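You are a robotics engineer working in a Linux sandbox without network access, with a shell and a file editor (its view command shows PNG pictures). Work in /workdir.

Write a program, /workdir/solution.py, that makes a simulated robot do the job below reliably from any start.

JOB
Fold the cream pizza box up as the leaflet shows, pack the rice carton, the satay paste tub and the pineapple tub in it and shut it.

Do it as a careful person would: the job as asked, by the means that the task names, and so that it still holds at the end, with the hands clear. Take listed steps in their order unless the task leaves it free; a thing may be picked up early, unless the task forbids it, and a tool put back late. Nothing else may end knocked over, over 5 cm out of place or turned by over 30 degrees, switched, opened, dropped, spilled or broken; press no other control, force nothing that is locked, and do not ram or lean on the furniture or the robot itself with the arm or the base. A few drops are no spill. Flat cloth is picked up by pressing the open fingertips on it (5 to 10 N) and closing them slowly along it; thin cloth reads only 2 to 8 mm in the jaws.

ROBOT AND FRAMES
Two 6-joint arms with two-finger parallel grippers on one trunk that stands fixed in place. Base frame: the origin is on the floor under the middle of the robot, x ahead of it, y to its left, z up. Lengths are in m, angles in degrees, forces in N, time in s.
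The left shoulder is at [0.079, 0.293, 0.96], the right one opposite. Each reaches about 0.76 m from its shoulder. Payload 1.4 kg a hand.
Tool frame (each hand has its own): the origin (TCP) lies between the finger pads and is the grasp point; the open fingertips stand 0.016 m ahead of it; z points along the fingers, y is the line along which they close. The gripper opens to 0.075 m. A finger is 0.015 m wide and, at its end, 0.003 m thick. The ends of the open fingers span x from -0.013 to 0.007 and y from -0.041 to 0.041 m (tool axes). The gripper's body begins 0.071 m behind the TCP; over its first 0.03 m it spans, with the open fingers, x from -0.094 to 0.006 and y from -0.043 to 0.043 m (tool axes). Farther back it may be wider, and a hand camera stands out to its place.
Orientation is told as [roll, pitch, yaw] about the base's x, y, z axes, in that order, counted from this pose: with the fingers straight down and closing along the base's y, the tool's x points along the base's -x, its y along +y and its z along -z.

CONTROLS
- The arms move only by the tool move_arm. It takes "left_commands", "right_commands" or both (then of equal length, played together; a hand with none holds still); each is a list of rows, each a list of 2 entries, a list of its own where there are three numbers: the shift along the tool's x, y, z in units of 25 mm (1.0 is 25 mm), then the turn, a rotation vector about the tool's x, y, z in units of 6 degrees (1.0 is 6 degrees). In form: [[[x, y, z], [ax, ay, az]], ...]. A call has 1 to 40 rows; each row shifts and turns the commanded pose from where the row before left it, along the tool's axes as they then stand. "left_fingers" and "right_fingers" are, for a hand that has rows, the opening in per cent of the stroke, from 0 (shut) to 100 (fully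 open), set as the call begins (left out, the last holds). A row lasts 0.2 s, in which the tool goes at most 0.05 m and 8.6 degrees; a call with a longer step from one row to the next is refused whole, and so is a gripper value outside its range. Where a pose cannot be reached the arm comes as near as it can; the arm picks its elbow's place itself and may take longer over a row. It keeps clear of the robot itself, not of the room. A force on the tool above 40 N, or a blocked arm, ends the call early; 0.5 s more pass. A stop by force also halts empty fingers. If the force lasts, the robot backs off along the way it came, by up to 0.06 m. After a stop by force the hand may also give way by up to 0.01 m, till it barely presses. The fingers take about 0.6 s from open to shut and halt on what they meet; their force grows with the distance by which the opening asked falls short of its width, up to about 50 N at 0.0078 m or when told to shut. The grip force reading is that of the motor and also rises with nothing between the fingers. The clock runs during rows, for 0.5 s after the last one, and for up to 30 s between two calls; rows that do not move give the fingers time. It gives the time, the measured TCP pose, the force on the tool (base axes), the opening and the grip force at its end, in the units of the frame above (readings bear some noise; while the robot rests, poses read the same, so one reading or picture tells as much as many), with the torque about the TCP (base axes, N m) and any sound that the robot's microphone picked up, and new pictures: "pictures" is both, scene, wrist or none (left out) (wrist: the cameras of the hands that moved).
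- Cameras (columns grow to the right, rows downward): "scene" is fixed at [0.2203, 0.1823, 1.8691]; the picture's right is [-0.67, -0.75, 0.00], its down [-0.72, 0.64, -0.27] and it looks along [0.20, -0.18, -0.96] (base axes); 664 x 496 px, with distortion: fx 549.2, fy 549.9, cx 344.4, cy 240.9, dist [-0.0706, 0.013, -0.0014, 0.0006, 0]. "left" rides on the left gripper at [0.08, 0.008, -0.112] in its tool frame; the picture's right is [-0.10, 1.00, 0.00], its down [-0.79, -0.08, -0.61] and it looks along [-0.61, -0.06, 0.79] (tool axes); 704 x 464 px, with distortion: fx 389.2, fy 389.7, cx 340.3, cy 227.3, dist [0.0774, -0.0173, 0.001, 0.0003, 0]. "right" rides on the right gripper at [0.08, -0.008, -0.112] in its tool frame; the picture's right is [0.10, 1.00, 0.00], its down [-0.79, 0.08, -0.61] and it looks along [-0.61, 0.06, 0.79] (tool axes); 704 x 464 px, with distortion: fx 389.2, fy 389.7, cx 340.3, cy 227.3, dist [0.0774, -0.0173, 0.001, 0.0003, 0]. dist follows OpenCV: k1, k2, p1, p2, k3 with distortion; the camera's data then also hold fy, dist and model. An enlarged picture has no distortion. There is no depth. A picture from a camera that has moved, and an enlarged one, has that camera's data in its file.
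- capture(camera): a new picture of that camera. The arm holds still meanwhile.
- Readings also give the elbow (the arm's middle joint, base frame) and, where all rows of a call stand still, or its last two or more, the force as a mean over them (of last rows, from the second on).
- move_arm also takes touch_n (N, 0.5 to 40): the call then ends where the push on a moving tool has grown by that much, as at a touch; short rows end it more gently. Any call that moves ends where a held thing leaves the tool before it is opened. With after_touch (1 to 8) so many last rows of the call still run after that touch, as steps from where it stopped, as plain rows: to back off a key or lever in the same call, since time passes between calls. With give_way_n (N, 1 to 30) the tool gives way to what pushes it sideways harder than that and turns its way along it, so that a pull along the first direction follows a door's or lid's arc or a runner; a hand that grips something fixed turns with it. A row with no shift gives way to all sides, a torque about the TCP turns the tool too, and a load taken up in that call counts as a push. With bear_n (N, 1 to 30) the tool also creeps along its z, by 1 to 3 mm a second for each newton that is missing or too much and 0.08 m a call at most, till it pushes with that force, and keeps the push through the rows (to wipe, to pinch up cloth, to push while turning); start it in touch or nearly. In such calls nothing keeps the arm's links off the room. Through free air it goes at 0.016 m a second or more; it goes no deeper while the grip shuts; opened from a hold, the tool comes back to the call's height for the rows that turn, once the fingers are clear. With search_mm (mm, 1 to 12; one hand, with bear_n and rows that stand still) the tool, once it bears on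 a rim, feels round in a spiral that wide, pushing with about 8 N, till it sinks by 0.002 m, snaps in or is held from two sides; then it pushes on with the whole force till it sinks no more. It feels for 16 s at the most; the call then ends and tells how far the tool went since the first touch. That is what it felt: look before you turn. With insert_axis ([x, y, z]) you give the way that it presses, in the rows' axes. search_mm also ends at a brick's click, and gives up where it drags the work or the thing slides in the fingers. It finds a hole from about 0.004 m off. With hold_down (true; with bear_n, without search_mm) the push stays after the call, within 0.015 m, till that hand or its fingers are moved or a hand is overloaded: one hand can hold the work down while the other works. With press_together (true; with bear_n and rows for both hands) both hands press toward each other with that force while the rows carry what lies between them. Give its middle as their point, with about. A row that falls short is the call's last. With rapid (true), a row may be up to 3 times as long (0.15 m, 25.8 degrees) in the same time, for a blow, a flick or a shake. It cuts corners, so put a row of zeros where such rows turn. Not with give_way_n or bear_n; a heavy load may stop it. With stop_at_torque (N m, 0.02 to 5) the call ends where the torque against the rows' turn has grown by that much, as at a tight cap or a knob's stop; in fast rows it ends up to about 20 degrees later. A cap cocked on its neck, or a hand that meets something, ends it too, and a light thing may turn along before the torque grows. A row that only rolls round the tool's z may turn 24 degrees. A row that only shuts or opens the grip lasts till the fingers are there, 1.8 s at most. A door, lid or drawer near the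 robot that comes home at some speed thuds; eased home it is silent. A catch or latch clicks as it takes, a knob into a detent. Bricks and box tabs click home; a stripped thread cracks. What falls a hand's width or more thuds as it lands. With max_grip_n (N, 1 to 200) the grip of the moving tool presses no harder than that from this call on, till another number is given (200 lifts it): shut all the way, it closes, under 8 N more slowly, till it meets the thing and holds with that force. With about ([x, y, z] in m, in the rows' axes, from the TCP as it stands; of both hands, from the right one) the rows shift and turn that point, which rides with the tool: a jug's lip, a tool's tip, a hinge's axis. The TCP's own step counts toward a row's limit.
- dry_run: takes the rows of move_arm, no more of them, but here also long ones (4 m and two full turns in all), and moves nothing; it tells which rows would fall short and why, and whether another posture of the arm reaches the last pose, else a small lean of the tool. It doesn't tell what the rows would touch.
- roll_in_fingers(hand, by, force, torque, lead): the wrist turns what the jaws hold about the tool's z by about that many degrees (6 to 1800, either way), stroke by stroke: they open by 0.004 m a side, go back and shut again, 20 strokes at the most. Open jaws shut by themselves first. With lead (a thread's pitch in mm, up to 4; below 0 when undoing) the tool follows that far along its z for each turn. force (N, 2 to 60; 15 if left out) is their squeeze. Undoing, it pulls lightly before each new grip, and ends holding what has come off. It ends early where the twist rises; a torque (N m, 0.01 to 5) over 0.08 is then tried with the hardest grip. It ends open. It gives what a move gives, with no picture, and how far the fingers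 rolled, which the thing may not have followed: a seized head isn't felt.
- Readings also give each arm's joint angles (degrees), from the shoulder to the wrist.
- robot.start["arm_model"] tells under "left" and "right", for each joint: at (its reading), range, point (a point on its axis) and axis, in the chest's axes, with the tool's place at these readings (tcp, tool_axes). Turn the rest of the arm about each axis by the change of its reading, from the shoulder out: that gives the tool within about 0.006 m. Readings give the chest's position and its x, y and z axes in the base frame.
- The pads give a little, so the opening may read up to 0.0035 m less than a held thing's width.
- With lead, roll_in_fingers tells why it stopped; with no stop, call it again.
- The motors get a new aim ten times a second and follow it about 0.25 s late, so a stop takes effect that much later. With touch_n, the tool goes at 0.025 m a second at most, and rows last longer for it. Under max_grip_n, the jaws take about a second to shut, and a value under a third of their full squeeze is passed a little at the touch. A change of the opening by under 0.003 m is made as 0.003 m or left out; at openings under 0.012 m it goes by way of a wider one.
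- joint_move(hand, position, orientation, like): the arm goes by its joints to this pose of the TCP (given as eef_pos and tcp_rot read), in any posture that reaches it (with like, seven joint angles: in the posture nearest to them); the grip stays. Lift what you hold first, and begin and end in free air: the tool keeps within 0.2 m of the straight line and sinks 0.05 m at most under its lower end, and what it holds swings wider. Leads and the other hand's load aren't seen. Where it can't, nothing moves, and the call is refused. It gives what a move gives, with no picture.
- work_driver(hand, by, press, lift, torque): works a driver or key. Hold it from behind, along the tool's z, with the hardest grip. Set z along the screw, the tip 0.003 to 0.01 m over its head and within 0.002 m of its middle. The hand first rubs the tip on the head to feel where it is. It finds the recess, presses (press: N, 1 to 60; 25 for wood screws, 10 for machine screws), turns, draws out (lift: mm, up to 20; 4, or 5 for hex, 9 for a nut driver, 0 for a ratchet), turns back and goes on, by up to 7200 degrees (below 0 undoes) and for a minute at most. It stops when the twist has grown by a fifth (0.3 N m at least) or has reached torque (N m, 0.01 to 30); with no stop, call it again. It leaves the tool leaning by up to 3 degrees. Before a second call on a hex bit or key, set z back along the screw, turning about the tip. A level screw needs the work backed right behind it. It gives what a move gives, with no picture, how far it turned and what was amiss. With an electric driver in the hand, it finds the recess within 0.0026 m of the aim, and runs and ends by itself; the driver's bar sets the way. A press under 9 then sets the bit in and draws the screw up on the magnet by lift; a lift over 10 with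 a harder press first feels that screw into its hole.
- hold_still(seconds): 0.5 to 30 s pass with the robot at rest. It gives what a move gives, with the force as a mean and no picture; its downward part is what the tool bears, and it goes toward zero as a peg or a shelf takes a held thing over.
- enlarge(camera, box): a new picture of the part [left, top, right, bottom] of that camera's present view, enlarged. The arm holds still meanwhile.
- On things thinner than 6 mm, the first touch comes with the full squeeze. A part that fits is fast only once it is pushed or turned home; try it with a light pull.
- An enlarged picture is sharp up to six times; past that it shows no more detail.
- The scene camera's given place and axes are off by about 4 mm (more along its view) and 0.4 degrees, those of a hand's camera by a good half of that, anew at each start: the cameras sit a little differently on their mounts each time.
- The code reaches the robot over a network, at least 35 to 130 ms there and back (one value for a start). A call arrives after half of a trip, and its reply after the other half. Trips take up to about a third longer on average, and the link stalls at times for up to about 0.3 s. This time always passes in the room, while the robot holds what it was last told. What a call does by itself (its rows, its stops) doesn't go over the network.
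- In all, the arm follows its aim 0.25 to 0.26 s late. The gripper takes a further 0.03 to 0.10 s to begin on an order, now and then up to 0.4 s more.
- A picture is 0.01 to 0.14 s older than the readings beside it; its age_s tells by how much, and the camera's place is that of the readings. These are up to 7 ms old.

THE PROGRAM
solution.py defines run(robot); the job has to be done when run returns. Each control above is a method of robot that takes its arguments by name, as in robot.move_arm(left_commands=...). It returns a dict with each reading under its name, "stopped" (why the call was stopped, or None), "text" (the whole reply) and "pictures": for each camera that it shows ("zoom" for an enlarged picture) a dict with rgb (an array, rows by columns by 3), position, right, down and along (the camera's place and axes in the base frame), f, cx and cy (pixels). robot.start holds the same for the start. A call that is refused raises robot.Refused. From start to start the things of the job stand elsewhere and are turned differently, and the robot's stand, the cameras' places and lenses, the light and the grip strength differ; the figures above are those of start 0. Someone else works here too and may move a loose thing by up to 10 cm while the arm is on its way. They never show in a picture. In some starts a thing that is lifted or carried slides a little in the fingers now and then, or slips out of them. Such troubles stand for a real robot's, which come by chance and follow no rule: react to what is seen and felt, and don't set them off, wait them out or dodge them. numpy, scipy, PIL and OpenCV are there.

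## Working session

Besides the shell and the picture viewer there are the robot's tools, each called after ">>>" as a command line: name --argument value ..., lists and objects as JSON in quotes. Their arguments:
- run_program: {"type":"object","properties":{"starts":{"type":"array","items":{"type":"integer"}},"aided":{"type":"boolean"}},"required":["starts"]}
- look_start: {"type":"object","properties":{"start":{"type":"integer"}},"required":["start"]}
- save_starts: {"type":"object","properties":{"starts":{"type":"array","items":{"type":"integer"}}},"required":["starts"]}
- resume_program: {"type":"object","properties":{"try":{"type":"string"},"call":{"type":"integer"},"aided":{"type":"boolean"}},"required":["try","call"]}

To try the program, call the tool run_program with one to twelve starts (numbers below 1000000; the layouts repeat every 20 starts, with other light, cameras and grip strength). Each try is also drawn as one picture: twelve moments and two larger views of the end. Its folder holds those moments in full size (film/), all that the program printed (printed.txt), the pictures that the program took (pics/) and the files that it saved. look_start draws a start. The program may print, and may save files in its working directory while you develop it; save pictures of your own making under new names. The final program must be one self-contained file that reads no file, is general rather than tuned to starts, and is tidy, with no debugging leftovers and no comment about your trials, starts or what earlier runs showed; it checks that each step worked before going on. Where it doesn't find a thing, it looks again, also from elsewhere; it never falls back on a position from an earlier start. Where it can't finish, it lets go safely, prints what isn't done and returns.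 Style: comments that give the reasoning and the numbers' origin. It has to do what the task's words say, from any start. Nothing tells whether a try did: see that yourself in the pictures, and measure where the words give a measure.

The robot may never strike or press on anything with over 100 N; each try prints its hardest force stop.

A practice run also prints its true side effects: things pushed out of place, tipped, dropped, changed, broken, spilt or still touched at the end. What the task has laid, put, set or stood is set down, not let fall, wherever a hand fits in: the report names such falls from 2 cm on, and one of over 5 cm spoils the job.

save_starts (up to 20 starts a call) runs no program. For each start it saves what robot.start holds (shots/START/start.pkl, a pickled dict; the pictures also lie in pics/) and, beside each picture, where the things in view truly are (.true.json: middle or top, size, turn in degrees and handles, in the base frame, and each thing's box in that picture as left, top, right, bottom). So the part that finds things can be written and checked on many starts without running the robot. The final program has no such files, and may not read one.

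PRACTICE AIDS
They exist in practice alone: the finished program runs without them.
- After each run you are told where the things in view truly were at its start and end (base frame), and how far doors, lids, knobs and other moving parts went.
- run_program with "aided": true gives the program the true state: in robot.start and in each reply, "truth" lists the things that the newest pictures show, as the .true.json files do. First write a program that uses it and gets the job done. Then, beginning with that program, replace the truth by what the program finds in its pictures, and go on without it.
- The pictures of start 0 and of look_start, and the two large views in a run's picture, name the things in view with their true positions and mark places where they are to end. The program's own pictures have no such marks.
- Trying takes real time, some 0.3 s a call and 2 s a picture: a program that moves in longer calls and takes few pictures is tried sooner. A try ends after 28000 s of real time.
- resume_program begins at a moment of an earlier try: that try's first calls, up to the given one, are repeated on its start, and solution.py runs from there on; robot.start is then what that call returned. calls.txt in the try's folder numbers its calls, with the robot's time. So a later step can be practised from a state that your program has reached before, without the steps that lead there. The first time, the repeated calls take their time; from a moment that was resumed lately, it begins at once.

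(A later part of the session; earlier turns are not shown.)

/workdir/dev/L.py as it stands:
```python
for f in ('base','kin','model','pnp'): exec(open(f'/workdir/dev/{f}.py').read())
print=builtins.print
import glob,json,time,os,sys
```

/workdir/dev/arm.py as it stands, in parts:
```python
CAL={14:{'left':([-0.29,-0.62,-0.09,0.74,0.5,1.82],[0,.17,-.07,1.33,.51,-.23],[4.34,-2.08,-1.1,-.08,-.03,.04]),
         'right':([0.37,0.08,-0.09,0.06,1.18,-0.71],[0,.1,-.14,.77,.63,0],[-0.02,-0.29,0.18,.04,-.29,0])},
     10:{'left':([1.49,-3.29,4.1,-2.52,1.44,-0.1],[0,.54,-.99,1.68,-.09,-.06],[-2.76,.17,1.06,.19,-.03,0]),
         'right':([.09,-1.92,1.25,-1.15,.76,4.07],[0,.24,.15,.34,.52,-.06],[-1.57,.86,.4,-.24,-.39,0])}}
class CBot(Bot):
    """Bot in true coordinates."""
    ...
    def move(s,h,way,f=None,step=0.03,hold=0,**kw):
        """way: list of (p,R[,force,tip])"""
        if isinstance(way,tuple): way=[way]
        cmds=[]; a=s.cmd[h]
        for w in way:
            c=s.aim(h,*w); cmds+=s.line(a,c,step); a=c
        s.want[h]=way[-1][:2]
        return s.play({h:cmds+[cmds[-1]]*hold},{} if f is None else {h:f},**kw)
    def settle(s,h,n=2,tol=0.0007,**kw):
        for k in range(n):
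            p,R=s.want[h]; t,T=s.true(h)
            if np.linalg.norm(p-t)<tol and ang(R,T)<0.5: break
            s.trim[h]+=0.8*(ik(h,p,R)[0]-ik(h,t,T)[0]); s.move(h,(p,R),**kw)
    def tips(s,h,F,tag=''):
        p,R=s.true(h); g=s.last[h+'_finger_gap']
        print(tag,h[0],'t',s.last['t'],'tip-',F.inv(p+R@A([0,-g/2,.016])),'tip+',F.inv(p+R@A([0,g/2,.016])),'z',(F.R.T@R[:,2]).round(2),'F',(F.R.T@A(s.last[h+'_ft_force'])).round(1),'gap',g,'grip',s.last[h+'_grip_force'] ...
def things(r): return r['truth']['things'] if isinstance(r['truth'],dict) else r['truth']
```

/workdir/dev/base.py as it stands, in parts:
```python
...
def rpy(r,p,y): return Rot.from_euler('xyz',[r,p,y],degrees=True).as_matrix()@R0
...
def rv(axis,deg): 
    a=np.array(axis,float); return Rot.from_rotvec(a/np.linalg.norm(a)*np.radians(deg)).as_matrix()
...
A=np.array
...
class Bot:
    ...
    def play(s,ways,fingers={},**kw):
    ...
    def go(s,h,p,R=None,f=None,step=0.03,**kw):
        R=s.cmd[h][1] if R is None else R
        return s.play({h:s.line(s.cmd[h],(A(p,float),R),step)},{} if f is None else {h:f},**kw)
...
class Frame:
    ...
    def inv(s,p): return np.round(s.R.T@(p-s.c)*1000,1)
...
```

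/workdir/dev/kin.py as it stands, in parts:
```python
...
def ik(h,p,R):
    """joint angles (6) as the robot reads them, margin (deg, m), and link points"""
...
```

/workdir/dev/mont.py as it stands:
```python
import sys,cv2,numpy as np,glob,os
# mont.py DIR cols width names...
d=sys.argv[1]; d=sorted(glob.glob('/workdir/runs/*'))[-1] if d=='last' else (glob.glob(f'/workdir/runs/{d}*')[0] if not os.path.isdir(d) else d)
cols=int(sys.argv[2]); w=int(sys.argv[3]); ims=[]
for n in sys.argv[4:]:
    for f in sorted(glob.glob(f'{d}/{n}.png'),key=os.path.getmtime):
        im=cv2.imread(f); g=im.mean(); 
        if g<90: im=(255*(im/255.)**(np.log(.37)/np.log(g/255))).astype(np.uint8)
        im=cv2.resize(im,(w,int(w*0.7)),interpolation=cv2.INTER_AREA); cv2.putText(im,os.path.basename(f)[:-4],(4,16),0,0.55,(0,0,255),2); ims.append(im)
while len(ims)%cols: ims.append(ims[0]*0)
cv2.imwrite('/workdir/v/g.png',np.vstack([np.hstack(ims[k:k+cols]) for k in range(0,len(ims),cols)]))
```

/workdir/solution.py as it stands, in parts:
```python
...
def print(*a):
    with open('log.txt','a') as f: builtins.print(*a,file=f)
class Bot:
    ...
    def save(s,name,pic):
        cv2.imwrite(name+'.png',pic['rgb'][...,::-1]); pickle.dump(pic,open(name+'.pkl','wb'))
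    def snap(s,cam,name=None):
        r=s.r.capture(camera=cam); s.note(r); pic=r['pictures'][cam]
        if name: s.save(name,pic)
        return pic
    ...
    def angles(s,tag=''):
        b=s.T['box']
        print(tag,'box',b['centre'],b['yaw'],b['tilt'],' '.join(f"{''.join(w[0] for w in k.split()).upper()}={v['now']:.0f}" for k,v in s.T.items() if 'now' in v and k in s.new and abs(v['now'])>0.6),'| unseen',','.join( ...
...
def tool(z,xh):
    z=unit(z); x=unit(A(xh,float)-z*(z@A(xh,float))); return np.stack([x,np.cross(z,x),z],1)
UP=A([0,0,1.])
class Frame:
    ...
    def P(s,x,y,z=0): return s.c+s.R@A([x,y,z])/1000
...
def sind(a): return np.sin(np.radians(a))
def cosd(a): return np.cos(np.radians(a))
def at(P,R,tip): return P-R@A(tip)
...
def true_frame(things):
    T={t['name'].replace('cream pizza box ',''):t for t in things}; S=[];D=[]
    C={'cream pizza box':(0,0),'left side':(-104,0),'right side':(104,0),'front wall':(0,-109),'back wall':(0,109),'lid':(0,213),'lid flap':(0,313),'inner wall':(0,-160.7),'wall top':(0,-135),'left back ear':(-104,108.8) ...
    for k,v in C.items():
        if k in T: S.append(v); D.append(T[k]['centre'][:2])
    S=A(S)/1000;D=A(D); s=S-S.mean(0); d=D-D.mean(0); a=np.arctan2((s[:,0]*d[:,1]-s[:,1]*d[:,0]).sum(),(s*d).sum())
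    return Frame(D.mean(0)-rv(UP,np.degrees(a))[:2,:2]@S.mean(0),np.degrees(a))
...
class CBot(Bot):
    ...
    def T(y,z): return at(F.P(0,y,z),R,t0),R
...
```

View /workdir/v/g.png

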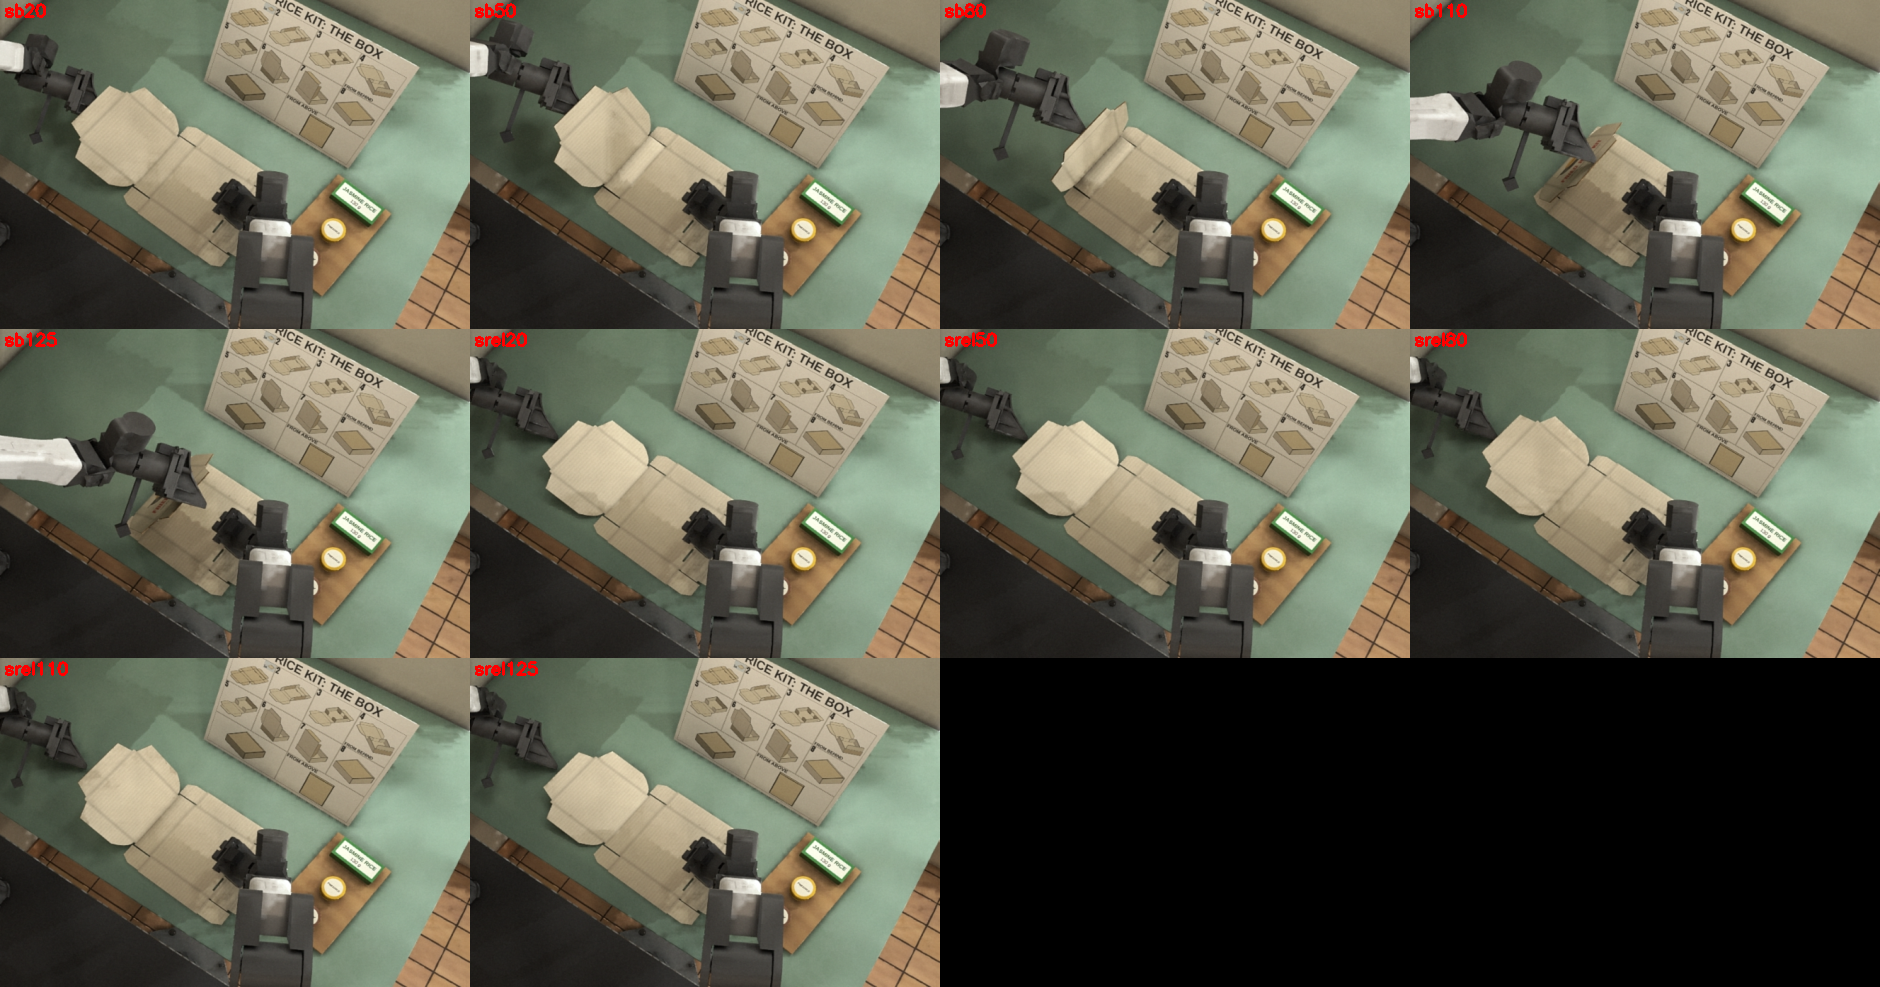

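```bash
cd /workdir
cat > dev/e9.py <<'E'
def run(robot):
    b=CBot(robot,CAL[14]); F=true_frame(things(robot.start)); h='left'
    def Rt(t): return tool(-F.ex*sind(t)-UP*cosd(t),F.ey)
    tip=[0,.0375,.015]; Y=0
    def W(t,x,z,fx=0,fz=0): R=Rt(t); return at(F.P(x,Y,z),R,tip),R,F.ex*fx+UP*fz,tip
    def pic(n): b.save('r'+n,b.last['pictures'][h]); b.angles(n)
    F0=F
    # drag the blank nearer so that the far side is in easy reach
    RR=tool(F.ey*1.0-UP,-F.ey); t0=[0,0,.016]
    def H(z,N,x=-20): return at(F.P(x,0,z),RR,t0),RR,-UP*N,t0
    b.move(h,W(4,130,150),100)
    b.move('right',H(100,0),0); b.move('right',H(12,0)); b.settle('right'); b.move('right',[H(3,0),H(3,5)],step=.004); b.move('right',H(3,10),step=.01)
    b.move('right',H(3,10,-80),step=.01); b.move('right',H(3,18,-80),step=.01); b.tips('right',F)
    b.snap(h); b.angles(); F=true_frame([b.T[k] for k in b.new]); print(F.c,F.yaw)
    for n,(t,f,rows,top) in enumerate([(3,3,1,18),(3,5,1,18),(3,4,3,24),(3,4,3,30)]):
        print('--',t,f,rows,top)
        b.move(h,W(t,131,12)); b.settle(h,3)
        b.move(h,[W(t,131,1),W(t,131,1,0,-2)],step=.003)
        b.move(h,W(t,126.3,.5,-f,-1.5),step=.004,pictures='wrist'); b.tips(h,F,'push')
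        b.move(h,[W(t,81.5+45*cosd(a),1+45*sind(a),-f*cosd(a)-1.5*sind(a),-f*sind(a)+1.5*cosd(a)) for a in np.arange(1,rows+1)*top/rows],step=.05,pictures='wrist'); b.tips(h,F,'lift'); pic(f'{n}a')
        b.move(h,W(t,140,40),pictures='wrist'); pic(f'{n}b'); print(b.T['right side']['now'])
E
dev/mk e9
```

```text
(no output)
```

>>> run_program --starts '[14]' --aided true

```text
start 14: the program ran to its end; ended at 57 s after 42 calls; force stops 1, the hardest at 41 N; side effects: none; picture: runs/020_start14/film.png
truly, at the start (base frame, m): cream pizza box middle [0.385, 0.036, 0.742], turned -4.0 degrees; rice carton middle [0.541, -0.269, 0.764], turned -99.0 degrees; cream pizza box inside top [0.385, 0.038, 0.743], turned -4.0 degrees; satay paste tub middle [0.37, -0.243, 0.765], turned -99.0 degrees; pineapple tub middle [0.454, -0.256, 0.765], turned -99.0 degrees; cream pizza box left side middle [0.281, 0.043, 0.742], turned to -0.0 degrees (shut 90.0, open 0.0); cream pizza box left back ear middle [0.288, 0.151, 0.742], turned to -0.0 degrees (shut 90.0, open 0.0); rice kit board middle [0.454, -0.256, 0.744], turned -99.0 degrees; cream pizza box back wall middle [0.392, 0.145, 0.742], turned to -0.0 degrees (shut 90.0, open 0.0); cream pizza box inner wall middle [0.374, -0.124, 0.742], turned to 0.0 degrees (shut 90.0, open 0.0); cream pizza box wall top middle [0.376, -0.099, 0.742], turned to 0.0 degrees (shut 90.0, open 0.0); cream pizza box left front ear middle [0.274, -0.069, 0.742], turned to -0.0 degrees (shut 90.0, open 0.0); cream pizza box front wall middle [0.377, -0.073, 0.742], turned to -0.0 degrees (shut 90.0, open 0.0); cream pizza box right side middle [0.489, 0.029, 0.742], turned to -0.0 degrees (shut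 90.0, open 0.0); cream pizza box left lid wing middle [0.305, 0.258, 0.741], turned to 0.0 degrees (shut 90.0, open 0.0); cream pizza box right back ear middle [0.496, 0.137, 0.742], turned to -0.0 degrees (shut 90.0, open 0.0)
truly, at the end (base frame, m): cream pizza box middle [0.298, 0.073, 0.741], turned -6.0 degrees; rice carton middle [0.541, -0.269, 0.764], turned -99.0 degrees; cream pizza box inside top [0.298, 0.075, 0.743], turned -6.0 degrees; satay paste tub middle [0.37, -0.243, 0.765], turned -99.0 degrees; pineapple tub middle [0.454, -0.256, 0.765], turned -99.0 degrees; cream pizza box front wall middle [0.287, -0.036, 0.742], turned to 0.1 degrees (shut 90.0, open 0.0); cream pizza box wall top middle [0.285, -0.061, 0.742], turned to 0.0 degrees (shut 90.0, open 0.0); cream pizza box left front ear middle [0.184, -0.028, 0.742], turned to 0.0 degrees (shut 90.0, open 0.0); cream pizza box inner wall middle [0.282, -0.087, 0.742], turned to 0.0 degrees (shut 90.0, open 0.0); cream pizza box right side middle [0.402, 0.063, 0.742], turned to 0.3 degrees (shut 90.0, open 0.0); cream pizza box left side middle [0.195, 0.084, 0.742], turned to 0.3 degrees (shut 90.0, open 0.0); cream pizza box right back ear middle [0.413, 0.171, 0.742], turned to 0.3 degrees (shut 90.0, open 0.0); cream pizza box right front ear middle [0.391, -0.048, 0.742], turned to 0.2 degrees (shut 90.0, open 0.0); cream pizza box back wall middle [0.309, 0.182, 0.742], turned to 0.0 degrees (shut 90.0, open 0.0); cream pizza box right lid wing middle [0.414, 0.279, 0.742], turned to 0.0 degrees (shut 90.0, open 0.0); cream pizza box left back ear middle [0.206, 0.192, 0.742], turned to 0.2 degrees (shut 90.0, open 0.0)
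truly, parts that move: cream pizza box left side turns from 90 (shut) to 0 (open) degrees: -0 at the start, -0 to 0.3 on the way, 0.3 at the end; cream pizza box left back ear turns from 90 (shut) to 0 (open) degrees: -0 at the start, -0 to 0.2 on the way, 0.2 at the end; cream pizza box back wall turns from 90 (shut) to 0 (open) degrees: -0 at the start, -0 to 0.1 on the way, 0 at the end; cream pizza box inner wall turns from 90 (shut) to 0 (open) degrees: 0 at the start, 0 to 0 on the way, 0 at the end; cream pizza box wall top turns from 90 (shut) to 0 (open) degrees: 0 at the start, 0 to 0 on the way, 0 at the end; cream pizza box left front ear turns from 90 (shut) to 0 (open) degrees: -0 at the start, -0 to -0 on the way, 0 at the end; cream pizza box front wall turns from 90 (shut) to 0 (open) degrees: -0 at the start, -0 to 0.2 on the way, 0.1 at the end; cream pizza box right side turns from 90 (shut) to 0 (open) degrees: -0 at the start, -0.1 to 0.3 on the way, 0.3 at the end
```

```bash
cd /workdir; dev/lg | sed 's/array//g'; python3 dev/mont.py last 4 470 'r*'
```

```text
!! unreachable left [ 36.  70.  14. 100.  88. -57.] -0.032
   >> left hand out of reach, approached as far as the arm can: row 13 (row 13: joint 4 at its end (1 is at the shoulder); short by 0.007 m and 3.0 degrees)
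   >> right hand out of reach, approached as far as the arm can: row 14 (row 14: the arm would meet the other arm; short by 0.02 m and 7.0 degrees)
   >> right hand out of reach, approached as far as the arm can: row 1 (row 1: the arm would meet the other arm; short by 0.025 m and 0.0 degrees)
   >> right hand out of reach, approached as far as the arm can: row 2 (row 2: the arm would meet the other arm; short by 0.01 m and 1.0 degrees)
   >> right hand out of reach, approached as far as the arm can: row 1 (row 1: the arm would meet the other arm; short by 0.029 m and 4.0 degrees)
   >> right hand out of reach, approached as far as the arm can: row 2 (row 2: the arm would meet the other arm; short by 0.003 m and 0.0 degrees)
   >> right hand out of reach, approached as far as the arm can: row 1 (row 1: the arm would meet the other arm; short by 0.007 m and 1.0 degrees)
 r t 14.8 tip- [-125.3  -42.1   66.5] tip+ [-125.3  -42.1   66.5] z [-0.09  0.58 -0.81] F [2.  1.  0.1] gap 0.0 grip 37.6
 box [0.385, 0.036, 0.742] -4.0 0  | unseen LLW,RLW
[0.3848 0.0359 0.74  ] -3.8291139252364492
-- 3 3 1 18
push l t 23.0 tip- [35.3  4.2 10.2] tip+ [110.    4.6   3.6] z [-0.09  0.01 -1.  ] F [2.4 0.8 3.6] gap 0.075 grip 0.1
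lift l t 23.8 tip- [21.6  5.2 16.3] tip+ [96.   5.5  6.4] z [-0.13  0.02 -0.99] F [ 0.6 -0.9 -1. ] gap 0.075 grip 0.0
0a box [0.381, 0.035, 0.742] -4.0 0  | unseen LLW,RLW
!! unreachable left [ 36.  81.  14.  87.  88. -58.] -0.009
0b box [0.381, 0.035, 0.742] -4.0 0  | unseen LLW,RLW
-0.0
-- 3 5 1 18
   >> left hand out of reach, approached as far as the arm can: row 4 (row 4: the arm would meet the other arm; short by 0.004 m and 0.0 degrees)
push l t 32.3 tip- [-118.2   75.2    6.8] tip+ [-43.3  74.8   2.7] z [-0.05 -0.01 -1.  ] F [ 2.3  0.4 13. ] gap 0.075 grip 0.0
lift l t 33.1 tip- [-120.6   75.2    8.6] tip+ [-45.7  74.9   3.8] z [-0.06 -0.01 -1.  ] F [ 1.9 -0.1  5.7] gap 0.075 grip 0.1
1a box [0.312, 0.07, 0.741] -5.0 0  | unseen LLW,RLW
!! unreachable left [ 36.  81.  14.  87.  88. -58.] -0.009
   >> left hand out of reach, approached as far as the arm can: row 1 (row 1: the arm would meet the other arm; short by 0.009 m and 1.0 degrees)
1b box [0.302, 0.075, 0.741] -6.0 0  | unseen LLW,RLW
0.2
-- 3 4 3 24
   >> left hand out of reach, approached as far as the arm can: row 2 (row 2: the arm would meet the other arm; short by 0.024 m and 0.0 degrees)
   >> left hand out of reach, approached as far as the arm can: row 1 (row 1: the arm would meet the other arm; short by 0.029 m and 0.0 degrees)
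   >> left hand out of reach, approached as far as the arm can: row 1 (row 1: the arm would meet the other arm; short by 0.025 m and 0.0 degrees)
   >> left hand out of reach, approached as far as the arm can: row 2 (row 2: the arm would meet the other arm; short by 0.003 m and 0.0 degrees)
push l t 40.8 tip- [-145.5   81.9   11. ] tip+ [-70.9  81.4   3.7] z [-0.1  -0.06 -0.99] F [ 3.2 -0.3  8. ] gap 0.075 grip 0.3
lift l t 42.1 tip- [-145.8   83.2    7.3] tip+ [-71.5  83.    0.1] z [-0.1  -0.04 -0.99] F [-1.  -0.7 25.5] gap 0.0747 grip 0.0
2a box [0.29, 0.077, 0.741] -6.0 0  | unseen LLW,RLW
!! unreachable left [ 36.  81.  14.  87.  88. -58.] -0.009
   >> left hand out of reach, approached as far as the arm can: row 2 (row 2: the arm would meet the other arm; short by 0.01 m and 2.0 degrees)
   >> stops so far: 1, the hardest at 41 N
   >> stopped in row 2 (left hand): the force on the tool passed its limit at 41 N (the readings are from after the stop); the commanded pose is now the measured one
STOP stopped in row 2 (left hand): the force on the tool passed its limit at 41 N (the readings are from after the stop); the commanded pose is now the measured one
2b box [0.29, 0.077, 0.741] -6.0 0  | unseen LLW,RLW
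0.3
-- 3 4 3 30
   >> left hand out of reach, approached as far as the arm can: row 1 (row 1: the arm would meet the other arm; short by 0.028 m and 0.0 degrees)
   >> stops so far: 1, the hardest at 41 N
   >> left hand out of reach, approached as far as the arm can: row 2 (row 2: the arm would meet the other arm; short by 0.019 m and 0.0 degrees)
   >> stops so far: 1, the hardest at 41 N
   >> left hand out of reach, approached as far as the arm can: row 8 (row 8: the arm can't take that pose from this posture; short by 0.029 m and 0.0 degrees)
   >> stops so far: 1, the hardest at 41 N
   >> stops so far: 1, the hardest at 41 N
   >> stops so far: 1, the hardest at 41 N
   >> stops so far: 1, the hardest at 41 N
push l t 54.1 tip- [-6.3 68.4 34. ] tip+ [67.6 68.5 21.1] z [-0.17 -0.04 -0.98] F [ 3.9 -1.7 -1.9] gap 0.075 grip 0.1
   >> stops so far: 1, the hardest at 41 N
lift l t 55.4 tip- [-21.   71.7  22.1] tip+ [52.8 72.4  8.5] z [-0.18 -0.04 -0.98] F [-1.6  0.9 -0.1] gap 0.075 grip 0.0
3a box [0.298, 0.073, 0.741] -6.0 0  | unseen LLW,RLW
!! unreachable left [ 36.  81.  14.  87.  88. -58.] -0.009
   >> left hand out of reach, approached as far as the arm can: row 5 (row 5: joint 4 at its end (1 is at the shoulder); short by 0.015 m and 1.0 degrees)
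   >> stops so far: 1, the hardest at 41 N
3b box [0.298, 0.073, 0.741] -6.0 0  | unseen LLW,RLW,L
0.3
```

```bash
cd /workdir; python3 - <<'E'
s=open('dev/arm.py').read()
s=s.replace("""        return s.play({h:cmds+[cmds[-1]]*hold},{} if f is None else {h:f},**kw)""","""        r=s.play({h:cmds+[cmds[-1]]*hold},{} if f is None else {h:f},**kw)
        if 'other arm' in r['text'] or r['stopped'] and 'touch_n' not in kw: raise SystemError('short')
        return r""")
s=s.replace("s.trim[h]+=0.8*(ik(h,p,R)[0]-ik(h,t,T)[0]);","s.trim[h]=np.clip(s.trim[h]+0.8*(ik(h,p,R)[0]-ik(h,t,T)[0]),-1.5,1.5);")
open('dev/arm.py','w').write(s)
s=open('dev/e9.py').read()
s=s.replace("b.move(h,W(4,130,150),100)","b.move(h,(A([.35,.35,.9]),Rt(0)),100)")
s=s.replace("    b.snap(h); b.angles(); F=","    b.move(h,W(0,100,100)); b.snap(h); b.angles(); F=")
s=s.replace("RR=tool(F.ey*1.0-UP,-F.ey)","RR=tool(F.ey*1.0+F.ex*.3-UP,-F.ey)")
open('dev/e9.py','w').write(s)
E
dev/mk e9
```

```text
(no output)
```

>>> run_program --starts '[14]' --aided true

```text
start 14: the program crashed; ended at 18 s after 8 calls; force stops 0; side effects: none; picture: runs/021_start14/film.png
truly, at the start (base frame, m): cream pizza box middle [0.385, 0.036, 0.742], turned -4.0 degrees; rice carton middle [0.541, -0.269, 0.764], turned -99.0 degrees; cream pizza box inside top [0.385, 0.038, 0.743], turned -4.0 degrees; satay paste tub middle [0.37, -0.243, 0.765], turned -99.0 degrees; pineapple tub middle [0.454, -0.256, 0.765], turned -99.0 degrees; cream pizza box left side middle [0.281, 0.043, 0.742], turned to -0.0 degrees (shut 90.0, open 0.0); cream pizza box left back ear middle [0.288, 0.151, 0.742], turned to -0.0 degrees (shut 90.0, open 0.0); rice kit board middle [0.454, -0.256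, 0.744], turned -99.0 degrees; cream pizza box back wall middle [0.392, 0.145, 0.742], turned to -0.0 degrees (shut 90.0, open 0.0); cream pizza box inner wall middle [0.374, -0.124, 0.742], turned to 0.0 degrees (shut 90.0, open 0.0); cream pizza box wall top middle [0.376, -0.099, 0.742], turned to 0.0 degrees (shut 90.0, open 0.0); cream pizza box left front ear middle [0.274, -0.069, 0.742], turned to -0.0 degrees (shut 90.0, open 0.0); cream pizza box front wall middle [0.377, -0.073, 0.742], turned to -0.0 degrees (shut 90.0, open 0.0); cream pizza box right side middle [0.489, 0.029, 0.742], turned to -0.0 degrees (shut 90.0, open 0.0); cream pizza box left lid wing middle [0.305, 0.258, 0.741], turned to 0.0 degrees (shut 90.0, open 0.0); cream pizza box right back ear middle [0.496, 0.137, 0.742], turned to -0.0 degrees (shut 90.0, open 0.0)
truly, at the end (base frame, m): cream pizza box middle [0.385, 0.036, 0.741], turned -4.0 degrees; rice carton middle [0.541, -0.269, 0.764], turned -99.0 degrees; cream pizza box inside top [0.385, 0.038, 0.743], turned -4.0 degrees; satay paste tub middle [0.37, -0.243, 0.765], turned -99.0 degrees; pineapple tub middle [0.454, -0.256, 0.765], turned -99.0 degrees; cream pizza box left side middle [0.281, 0.043, 0.742], turned to 0.1 degrees (shut 90.0, open 0.0); cream pizza box left front ear middle [0.274, -0.069, 0.742], turned to 0.0 degrees (shut 90.0, open 0.0); cream pizza box left back ear middle [0.288, 0.151, 0.742], turned to 0.1 degrees (shut 90.0, open 0.0); cream pizza box front wall middle [0.377, -0.073, 0.742], turned to 0.0 degrees (shut 90.0, open 0.0); cream pizza box back wall middle [0.392, 0.145, 0.742], turned to 0.0 degrees (shut 90.0, open 0.0); cream pizza box wall top middle [0.376, -0.099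, 0.742], turned to 0.0 degrees (shut 90.0, open 0.0); cream pizza box lid flap middle [0.406, 0.348, 0.742], turned to 0.0 degrees (shut 90.0, open 0.0); cream pizza box inner wall middle [0.374, -0.124, 0.742], turned to -0.0 degrees (shut 90.0, open 0.0); cream pizza box right side middle [0.489, 0.029, 0.742], turned to 0.0 degrees (shut 90.0, open 0.0); cream pizza box left lid wing middle [0.305, 0.258, 0.742], turned to 0.0 degrees (shut 90.0, open 0.0); cream pizza box lid middle [0.399, 0.249, 0.742], turned to -0.0 degrees (shut 90.0, open 0.0)
truly, parts that move: cream pizza box left side turns from 90 (shut) to 0 (open) degrees: -0 at the start, -0 to 0.1 on the way, 0.1 at the end; cream pizza box left back ear turns from 90 (shut) to 0 (open) degrees: -0 at the start, -0 to 0.1 on the way, 0.1 at the end; cream pizza box back wall turns from 90 (shut) to 0 (open) degrees: -0 at the start, -0 to -0 on the way, 0 at the end; cream pizza box inner wall turns from 90 (shut) to 0 (open) degrees: 0 at the start, 0 to 0 on the way, -0 at the end; cream pizza box wall top turns from 90 (shut) to 0 (open) degrees: 0 at the start, 0 to 0 on the way, 0 at the end; cream pizza box left front ear turns from 90 (shut) to 0 (open) degrees: -0 at the start, -0 to -0 on the way, 0 at the end; cream pizza box front wall turns from 90 (shut) to 0 (open) degrees: -0 at the start, -0 to -0 on the way, 0 at the end; cream pizza box right side turns from 90 (shut) to 0 (open) degrees: -0 at the start, -0 to -0 on the way, 0 at the end
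Traceback (most recent call last):
  File "solution.py", line 288, in run
    b.move('right',H(3,10,-80),step=.01); b.move('right',H(3,18,-80),step=.01); b.tips('right',F)
                                          ~~~~~~^^^^^^^^^^^^^^^^^^^^^^^^^^^^^^
  File "solution.py", line 265, in move
    if 'other arm' in r['text'] or r['stopped'] and 'touch_n' not in kw: raise SystemError('short')
                                                                         ^^^^^^^^^^^^^^^^^^^^^^^^^^
SystemError: short
```

```bash
cd /workdir; dev/lg | sed 's/array//g'; python3 dev/mont.py last 4 470 'r*'
```

```text
   >> stops so far: 1
   >> stopped in row 6 (right hand): the arm was blocked (hand on something outside); the commanded pose is now the measured one
STOP stopped in row 6 (right hand): the arm was blocked (hand on something outside); the commanded pose is now the measured one
                                          ~~~~~~^^^^^^^^^^^^^^^^^^^^^^^^^^^^^^
  File "solution.py", line 265, in move
    if 'other arm' in r['text'] or r['stopped'] and 'touch_n' not in kw: raise SystemError('short')
                                                                         ^^^^^^^^^^^^^^^^^^^^^^^^^^
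SystemError: shortTraceback (most recent call last):
  File "/workdir/dev/mont.py", line 11, in <module>
    cv2.imwrite('/workdir/v/g.png',np.vstack([np.hstack(ims[k:k+cols]) for k in range(0,len(ims),cols)]))
                                   ~~~~~~~~~^^^^^^^^^^^^^^^^^^^^^^^^^^^^^^^^^^^^^^^^^^^^^^^^^^^^^^^^^^^^
    return _nx.concatenate(arrs, 0, dtype=dtype, casting=casting)
           ~~~~~~~~~~~~~~~^^^^^^^^^^^^^^^^^^^^^^^^^^^^^^^^^^^^^^^
ValueError: need at least one array to concatenate
```

```bash
cd /workdir; cat > dev/dump.py <<'E'
exec(open('/workdir/dev/L.py').read())
d=sorted(glob.glob('/workdir/runs/*'))[-1] if len(sys.argv)<3 else glob.glob(f'/workdir/runs/{sys.argv[2]}*')[0]; h=sys.argv[1]
f=open(d+'/data.pkl','rb')
while 1:
    try: cmd,r=pickle.load(f)
    except EOFError: break
    print(r['t'],'pos',A(r[h+'_eef_pos']),'cmd-pos',((cmd[h][0]-r[h+'_eef_pos'])*1000).round(0),'F',r[h+'_ft_force'],r['stopped'])
E
python3 dev/dump.py right
```

```text
3.4 pos [ 0.3667 -0.2505  0.9526] cmd-pos [-0.  0.  0.] F [-0.6, 0.7, -0.3] None
7.0 pos [0.3591 0.0255 0.855 ] cmd-pos [ 1.  2. -1.] F [1.0, 0.6, 0.0] None
8.3 pos [0.3622 0.0279 0.7686] cmd-pos [-2. -0. -2.] F [0.1, -0.6, 0.0] None
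9.1 pos [0.3604 0.0276 0.7666] cmd-pos [-1.  0. -1.] F [-0.3, -0.7, 0.9] None
12.6 pos [0.361  0.0285 0.7597] cmd-pos [-21. -22. -29.] F [-1.0, 0.5, 4.2] None
14.0 pos [0.3598 0.0272 0.7576] cmd-pos [-41. -43. -49.] F [-0.1, -0.1, 9.2] None
15.8 pos [0.3021 0.0336 0.758 ] cmd-pos [-38. -49. -46.] F [0.3, 1.0, 9.4] None
18.2 pos [0.3095 0.0409 0.7671] cmd-pos [-77. -98. -81.] F [0.7, -0.7, -0.5] stopped in row 6 (right hand): the arm was blocked (hand on something outside); the commanded pose is now the measured one
```

View /workdir/runs/021_start14/film.png

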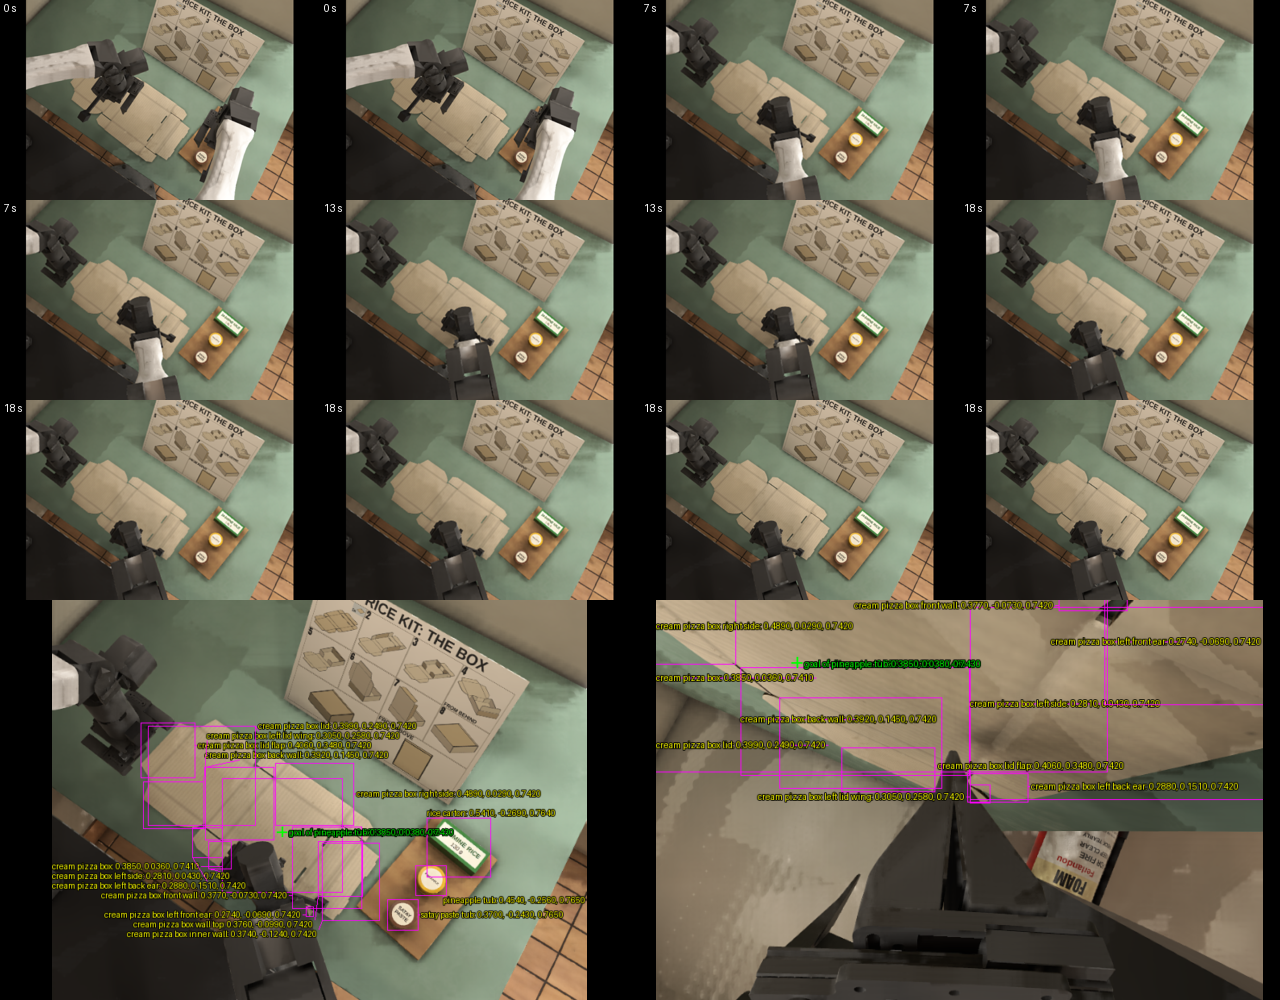

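```bash
cd /workdir
cat > dev/e10.py <<'E'
def run(robot):
    b=CBot(robot,CAL[14]); F=true_frame(things(robot.start)); h='left'; t0=[0,0,.016]
    b.go('right',[0.3,-0.35,1.0],rpy(0,0,0))
    def box():
        b.snap('scene'); return true_frame([b.T[k] for k in b.new])
    for n,(tx,ty,g) in enumerate([(0,0,0),(15,0,0),(-15,0,0),(0,15,0),(0,-15,100),(0,0,100)]):
        R=tool(-UP,-F.ex)@rv([0,1,0],-tx)@rv([1,0,0],ty)
        tip=[0,-np.sign(ty)*.0375*g/100,.016]
        if (R@A(tip))[2]>(R@A([0,-tip[1],.016]))[2]: tip[1]*=-1
        def H(x,y,z,N): return at(F.P(x,y,z),R,tip),R,-UP*N,tip
        b.move(h,H(0,213,25,0),g); b.settle(h,1); b.move(h,[H(0,213,3,0),H(0,213,3,4)],step=.005); b.move(h,H(0,213,3,8),step=.01)
        print('--',tx,ty,g); b.tips(h,F,'press')
        for d in ((0,30),(0,0),(-30,0),(0,0)):
            b.move(h,H(d[0],213+d[1],3,8),step=.008); G=box(); b.tips(h,F,f'{d} blank {F.inv(G.P(0,213))[:2]} {G.yaw-F.yaw:.1f}')
        b.move(h,[H(0,213,3,0),H(0,213,25,0)],step=.01); F=box()
E
dev/mk e10
```

```text
(no output)
```

>>> run_program --starts '[14]' --aided true

```text
start 14: the program ran to its end; ended at 83 s after 85 calls; force stops 0; side effects: none; picture: runs/022_start14/film.png
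truly, at the start (base frame, m): cream pizza box middle [0.385, 0.036, 0.742], turned -4.0 degrees; rice carton middle [0.541, -0.269, 0.764], turned -99.0 degrees; cream pizza box inside top [0.385, 0.038, 0.743], turned -4.0 degrees; satay paste tub middle [0.37, -0.243, 0.765], turned -99.0 degrees; pineapple tub middle [0.454, -0.256, 0.765], turned -99.0 degrees; cream pizza box left side middle [0.281, 0.043, 0.742], turned to -0.0 degrees (shut 90.0, open 0.0); cream pizza box left back ear middle [0.288, 0.151, 0.742], turned to -0.0 degrees (shut 90.0, open 0.0); rice kit board middle [0.454, -0.256, 0.744], turned -99.0 degrees; cream pizza box back wall middle [0.392, 0.145, 0.742], turned to -0.0 degrees (shut 90.0, open 0.0); cream pizza box inner wall middle [0.374, -0.124, 0.742], turned to 0.0 degrees (shut 90.0, open 0.0); cream pizza box wall top middle [0.376, -0.099, 0.742], turned to 0.0 degrees (shut 90.0, open 0.0); cream pizza box left front ear middle [0.274, -0.069, 0.742], turned to -0.0 degrees (shut 90.0, open 0.0); cream pizza box front wall middle [0.377, -0.073, 0.742], turned to -0.0 degrees (shut 90.0, open 0.0); cream pizza box right side middle [0.489, 0.029, 0.742], turned to -0.0 degrees (shut 90.0, open 0.0); cream pizza box left lid wing middle [0.305, 0.258, 0.741], turned to 0.0 degrees (shut 90.0, open 0.0); cream pizza box right back ear middle [0.496, 0.137, 0.742], turned to -0.0 degrees (shut 90.0, open 0.0)
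truly, at the end (base frame, m): cream pizza box middle [0.379, 0.079, 0.742], turned -2.0 degrees; rice carton middle [0.541, -0.269, 0.764], turned -99.0 degrees; cream pizza box inside top [0.379, 0.08, 0.743], turned -2.0 degrees; satay paste tub middle [0.37, -0.243, 0.765], turned -99.0 degrees; pineapple tub middle [0.454, -0.256, 0.765], turned -99.0 degrees; cream pizza box lid middle [0.387, 0.292, 0.741], turned to 0.0 degrees (shut 90.0, open 0.0); cream pizza box right lid wing middle [0.482, 0.291, 0.742], turned to 0.1 degrees (shut 90.0, open 0.0); cream pizza box back wall middle [0.383, 0.188, 0.742], turned to -0.0 degrees (shut 90.0, open 0.0); cream pizza box left lid wing middle [0.293, 0.299, 0.742], turned to 0.1 degrees (shut 90.0, open 0.0); cream pizza box lid flap middle [0.392, 0.391, 0.742], turned to 0.2 degrees (shut 90.0, open 0.0); cream pizza box right back ear middle [0.487, 0.183, 0.742], turned to 0.0 degrees (shut 90.0, open 0.0); cream pizza box left back ear middle [0.279, 0.192, 0.742], turned to 0.0 degrees (shut 90.0, open 0.0); cream pizza box right side middle [0.483, 0.074, 0.742], turned to 0.1 degrees (shut 90.0, open 0.0); cream pizza box left side middle [0.274, 0.083, 0.742], turned to 0.0 degrees (shut 90.0, open 0.0); rice kit board middle [0.454, -0.256, 0.744], turned -99.0 degrees; cream pizza box front wall middle [0.374, -0.03, 0.742], turned to 0.0 degrees (shut 90.0, open 0.0)
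truly, parts that move: cream pizza box left side turns from 90 (shut) to 0 (open) degrees: -0 at the start, -0 to -0 on the way, 0 at the end; cream pizza box left back ear turns from 90 (shut) to 0 (open) degrees: -0 at the start, -0 to -0 on the way, 0 at the end; cream pizza box back wall turns from 90 (shut) to 0 (open) degrees: -0 at the start, -0.1 to -0 on the way, -0 at the end; cream pizza box inner wall turns from 90 (shut) to 0 (open) degrees: 0 at the start, 0 to 0 on the way, 0 at the end; cream pizza box wall top turns from 90 (shut) to 0 (open) degrees: 0 at the start, 0 to 0 on the way, 0 at the end; cream pizza box left front ear turns from 90 (shut) to 0 (open) degrees: -0 at the start, -0 to -0 on the way, -0 at the end; cream pizza box front wall turns from 90 (shut) to 0 (open) degrees: -0 at the start, -0 to -0 on the way, 0 at the end; cream pizza box right side turns from 90 (shut) to 0 (open) degrees: -0 at the start, -0 to 0.1 on the way, 0.1 at the end
```

```bash
cd /workdir; dev/lg | sed 's/array//g; s/z \[[^]]*\]//; s/gap.*//'
```

```text
-- 0 0 0
press l t 7.8 tip- [  1.9 214.1   2.4] tip+ [  1.9 214.1   2.4]  F [ 0.3 -1.   9.9] 
(0, 30) blank [  0.2 220.3] 0.0 l t 9.2 tip- [  1.7 225.4   2.8] tip+ [  1.7 225.4   2.8]  F [ 1.1 -1.8  6.6] 
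(0, 0) blank [  0.2 220.3] 0.0 l t 10.8 tip- [  1.8 220.9   2.7] tip+ [  1.8 220.9   2.7]  F [-0.5  2.3 11.8] 
(-30, 0) blank [ -0.  220.3] 0.0 l t 12.3 tip- [ -0.5 220.3   3.4] tip+ [ -0.5 220.3   3.4]  F [4.3 2.5 9.1] 
(0, 0) blank [ -0.  220.3] 0.0 l t 13.9 tip- [  1.4 220.5   2.5] tip+ [  1.4 220.5   2.5]  F [-2.1  1.1  7.7] 
-- 15 0 0
press l t 21.4 tip- [ -0.7 213.    3.9] tip+ [ -0.7 213.    3.9]  F [-3.   0.9  9.3] 
(0, 30) blank [  0.3 221.3] -0.0 l t 22.8 tip- [ -0.4 226.6   4.3] tip+ [ -0.4 226.6   4.3]  F [ 0.1 -2.6  5.3] 
(0, 0) blank [  0.4 222. ] -0.0 l t 24.4 tip- [ -0.3 222.5   4.1] tip+ [ -0.3 222.5   4.1]  F [-0.6  2.1  8.5] 
(-30, 0) blank [ -8.7 219.6] 0.9 l t 26.0 tip- [-13.7 219.2   5. ] tip+ [-13.7 219.2   5. ]  F [ 2.4 -0.1  3.4] 
(0, 0) blank [ -8.7 219.6] 0.9 l t 27.5 tip- [-12.3 219.8   3.9] tip+ [-12.3 219.8   3.9]  F [-2.5  1.6 10.4] 
-- -15 0 0
press l t 35.4 tip- [  1.4 213.9   3.3] tip+ [  1.4 213.9   3.3]  F [-0.6 -0.9  7.9] 
(0, 30) blank [ -0.2 221.4] 0.2 l t 36.8 tip- [  2.  227.3   3.1] tip+ [  2.  227.3   3.1]  F [-0.9 -3.2  7.4] 
(0, 0) blank [ -0.2 221.4] 0.2 l t 38.4 tip- [  2.2 222.3   3.6] tip+ [  2.2 222.3   3.6]  F [0.3 2.4 9. ] 
(-30, 0) blank [ -0.2 221.4] 0.2 l t 40.0 tip- [  0.4 222.2   3.4] tip+ [  0.4 222.2   3.4]  F [ 4.4  1.9 10. ] 
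(0, 0) blank [ -0.2 221.4] 0.2 l t 41.5 tip- [  1.8 222.5   3.3] tip+ [  1.8 222.5   3.3]  F [-1.   2.2  9.2] 
-- 0 15 0
press l t 48.8 tip- [  0.9 215.6   2.7] tip+ [  0.9 215.6   2.7]  F [ 0.  -0.8  5.9] 
(0, 30) blank [ -0.6 225.6] 0.1 l t 50.2 tip- [  0.3 233.7   2.7] tip+ [  0.3 233.7   2.7]  F [ 0.3 -1.8  3.4] 
(0, 0) blank [ -0.6 225.6] 0.1 l t 51.8 tip- [  0.6 229.1   2.8] tip+ [  0.6 229.1   2.8]  F [-0.3  3.3 11.2] 
(-30, 0) blank [ -0.7 225.5] 0.1 l t 53.3 tip- [ -1.8 229.    3.6] tip+ [ -1.8 229.    3.6]  F [3.7 1.3 8.7] 
(0, 0) blank [ -0.7 224.5] 0.1 l t 54.9 tip- [  0.5 227.9   2.4] tip+ [  0.5 227.9   2.4]  F [-2.1  2.4  6.9] 
-- 0 -15 100
press l t 62.2 tip- [  1.7 213.1   3.2] tip+ [  1.4 285.1  22.4]  F [-0.5 -0.3  8.2] 
(0, 30) blank [  0.5 218. ] -0.1 l t 63.6 tip- [  1.9 222.3   3.1] tip+ [  1.6 295.7  17.1]  F [ 0.5 -3.3  8.5] 
(0, 0) blank [  0.5 218. ] -0.1 l t 65.2 tip- [  2.1 217.6   3.7] tip+ [  2.  289.3  23.6]  F [-1.5  1.2  6.3] 
(-30, 0) blank [ -1.2 217.2] 0.0 l t 66.8 tip- [ -2.  217.    4.1] tip+ [ -4.5 288.6  24.1]  F [2.9 1.1 7.2] 
(0, 0) blank [ -1.2 217.2] 0.0 l t 68.3 tip- [  0.3 217.7   3.4] tip+ [ -0.4 289.3  23.8]  F [-1.8  0.3  7.5] 
-- 0 0 100
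press l t 75.2 tip- [  1.3 176.7   2.4] tip+ [  1.  251.3   2.6]  F [ 0.9 -0.4  9.8] 
(0, 30) blank [  0.1 226.5] 0.0 l t 76.6 tip- [  0.8 193.1   5.7] tip+ [  0.5 267.4   3. ]  F [ 0.4 -3.1  6.7] 
(0, 0) blank [  0.2 225.3] 0.0 l t 78.2 tip- [  1.1 186.8   3.2] tip+ [  1.  261.1   4.6]  F [0.7 3.2 6.6] 
(-30, 0) blank [ -2.6 221.9] 0.3 l t 79.8 tip- [ -3.9 183.5   3.7] tip+ [ -4.3 258.    5. ]  F [4.3 2.1 7.9] 
(0, 0) blank [ -4.2 220.6] 0.3 l t 81.3 tip- [ -3.3 182.2   2.7] tip+ [ -3.5 256.6   3.4]  F [-2.8  2.5  6.4] 
```

```bash
cd /workdir
cat > dev/e9.py <<'E'
def run(robot):
    b=CBot(robot,CAL[14]); F=true_frame(things(robot.start)); h='right'
    def Rt(t): return tool(F.ex*sind(t)-UP*cosd(t),-F.ey)
    tip=[0,.0375,.015]; Y=-55
    def W(t,x,z,fx=0,fz=0): R=Rt(t); return at(F.P(-x,Y,z),R,tip),R,-F.ex*fx+UP*fz,tip
    def pic(n): b.save('r'+n,b.last['pictures'][h]); print(n,b.T['left side']['now'],'left side' in b.new,b.T['box']['centre'],b.T['box']['tilt'])
    RL=tool(-F.ey*.4-UP,F.ey); t0=[0,0,.016]
    def H(z,N): return at(F.P(0,65,z),RL,t0),RL,-UP*N,t0
    b.move('left',H(60,0),0); b.move('left',H(12,0)); b.settle('left'); b.move('left',[H(3,0),H(3,5)],step=.004); b.move('left',H(3,16),step=.01); b.tips('left',F)
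    b.move(h,W(3,131,80),100)
    for n,(t,f,rows,top) in enumerate([(3,3,1,18),(3,4.5,1,18),(3,6,1,18),(3,4,3,24),(3,4,3,30)]):
        print('--',t,f,rows,top)
        b.move(h,W(t,131,12)); b.settle(h,3)
        b.move(h,[W(t,131,1),W(t,131,1,0,-2)],step=.003)
        b.move(h,W(t,126.3,.5,-f,-1.5),step=.004,pictures='wrist'); b.tips(h,F,'push'); pic(f'{n}')
        b.move(h,[W(t,81.5+45*cosd(a),1+45*sind(a),-f*cosd(a)-1.*sind(a),-f*sind(a)+1.*cosd(a)) for a in np.arange(1,rows+1)*top/rows],step=.05,pictures='wrist'); b.tips(h,F,'lift'); pic(f'{n}a')
        b.move(h,W(t,140,40),pictures='wrist'); pic(f'{n}b')
E
dev/mk e9
```

```text
(no output)
```

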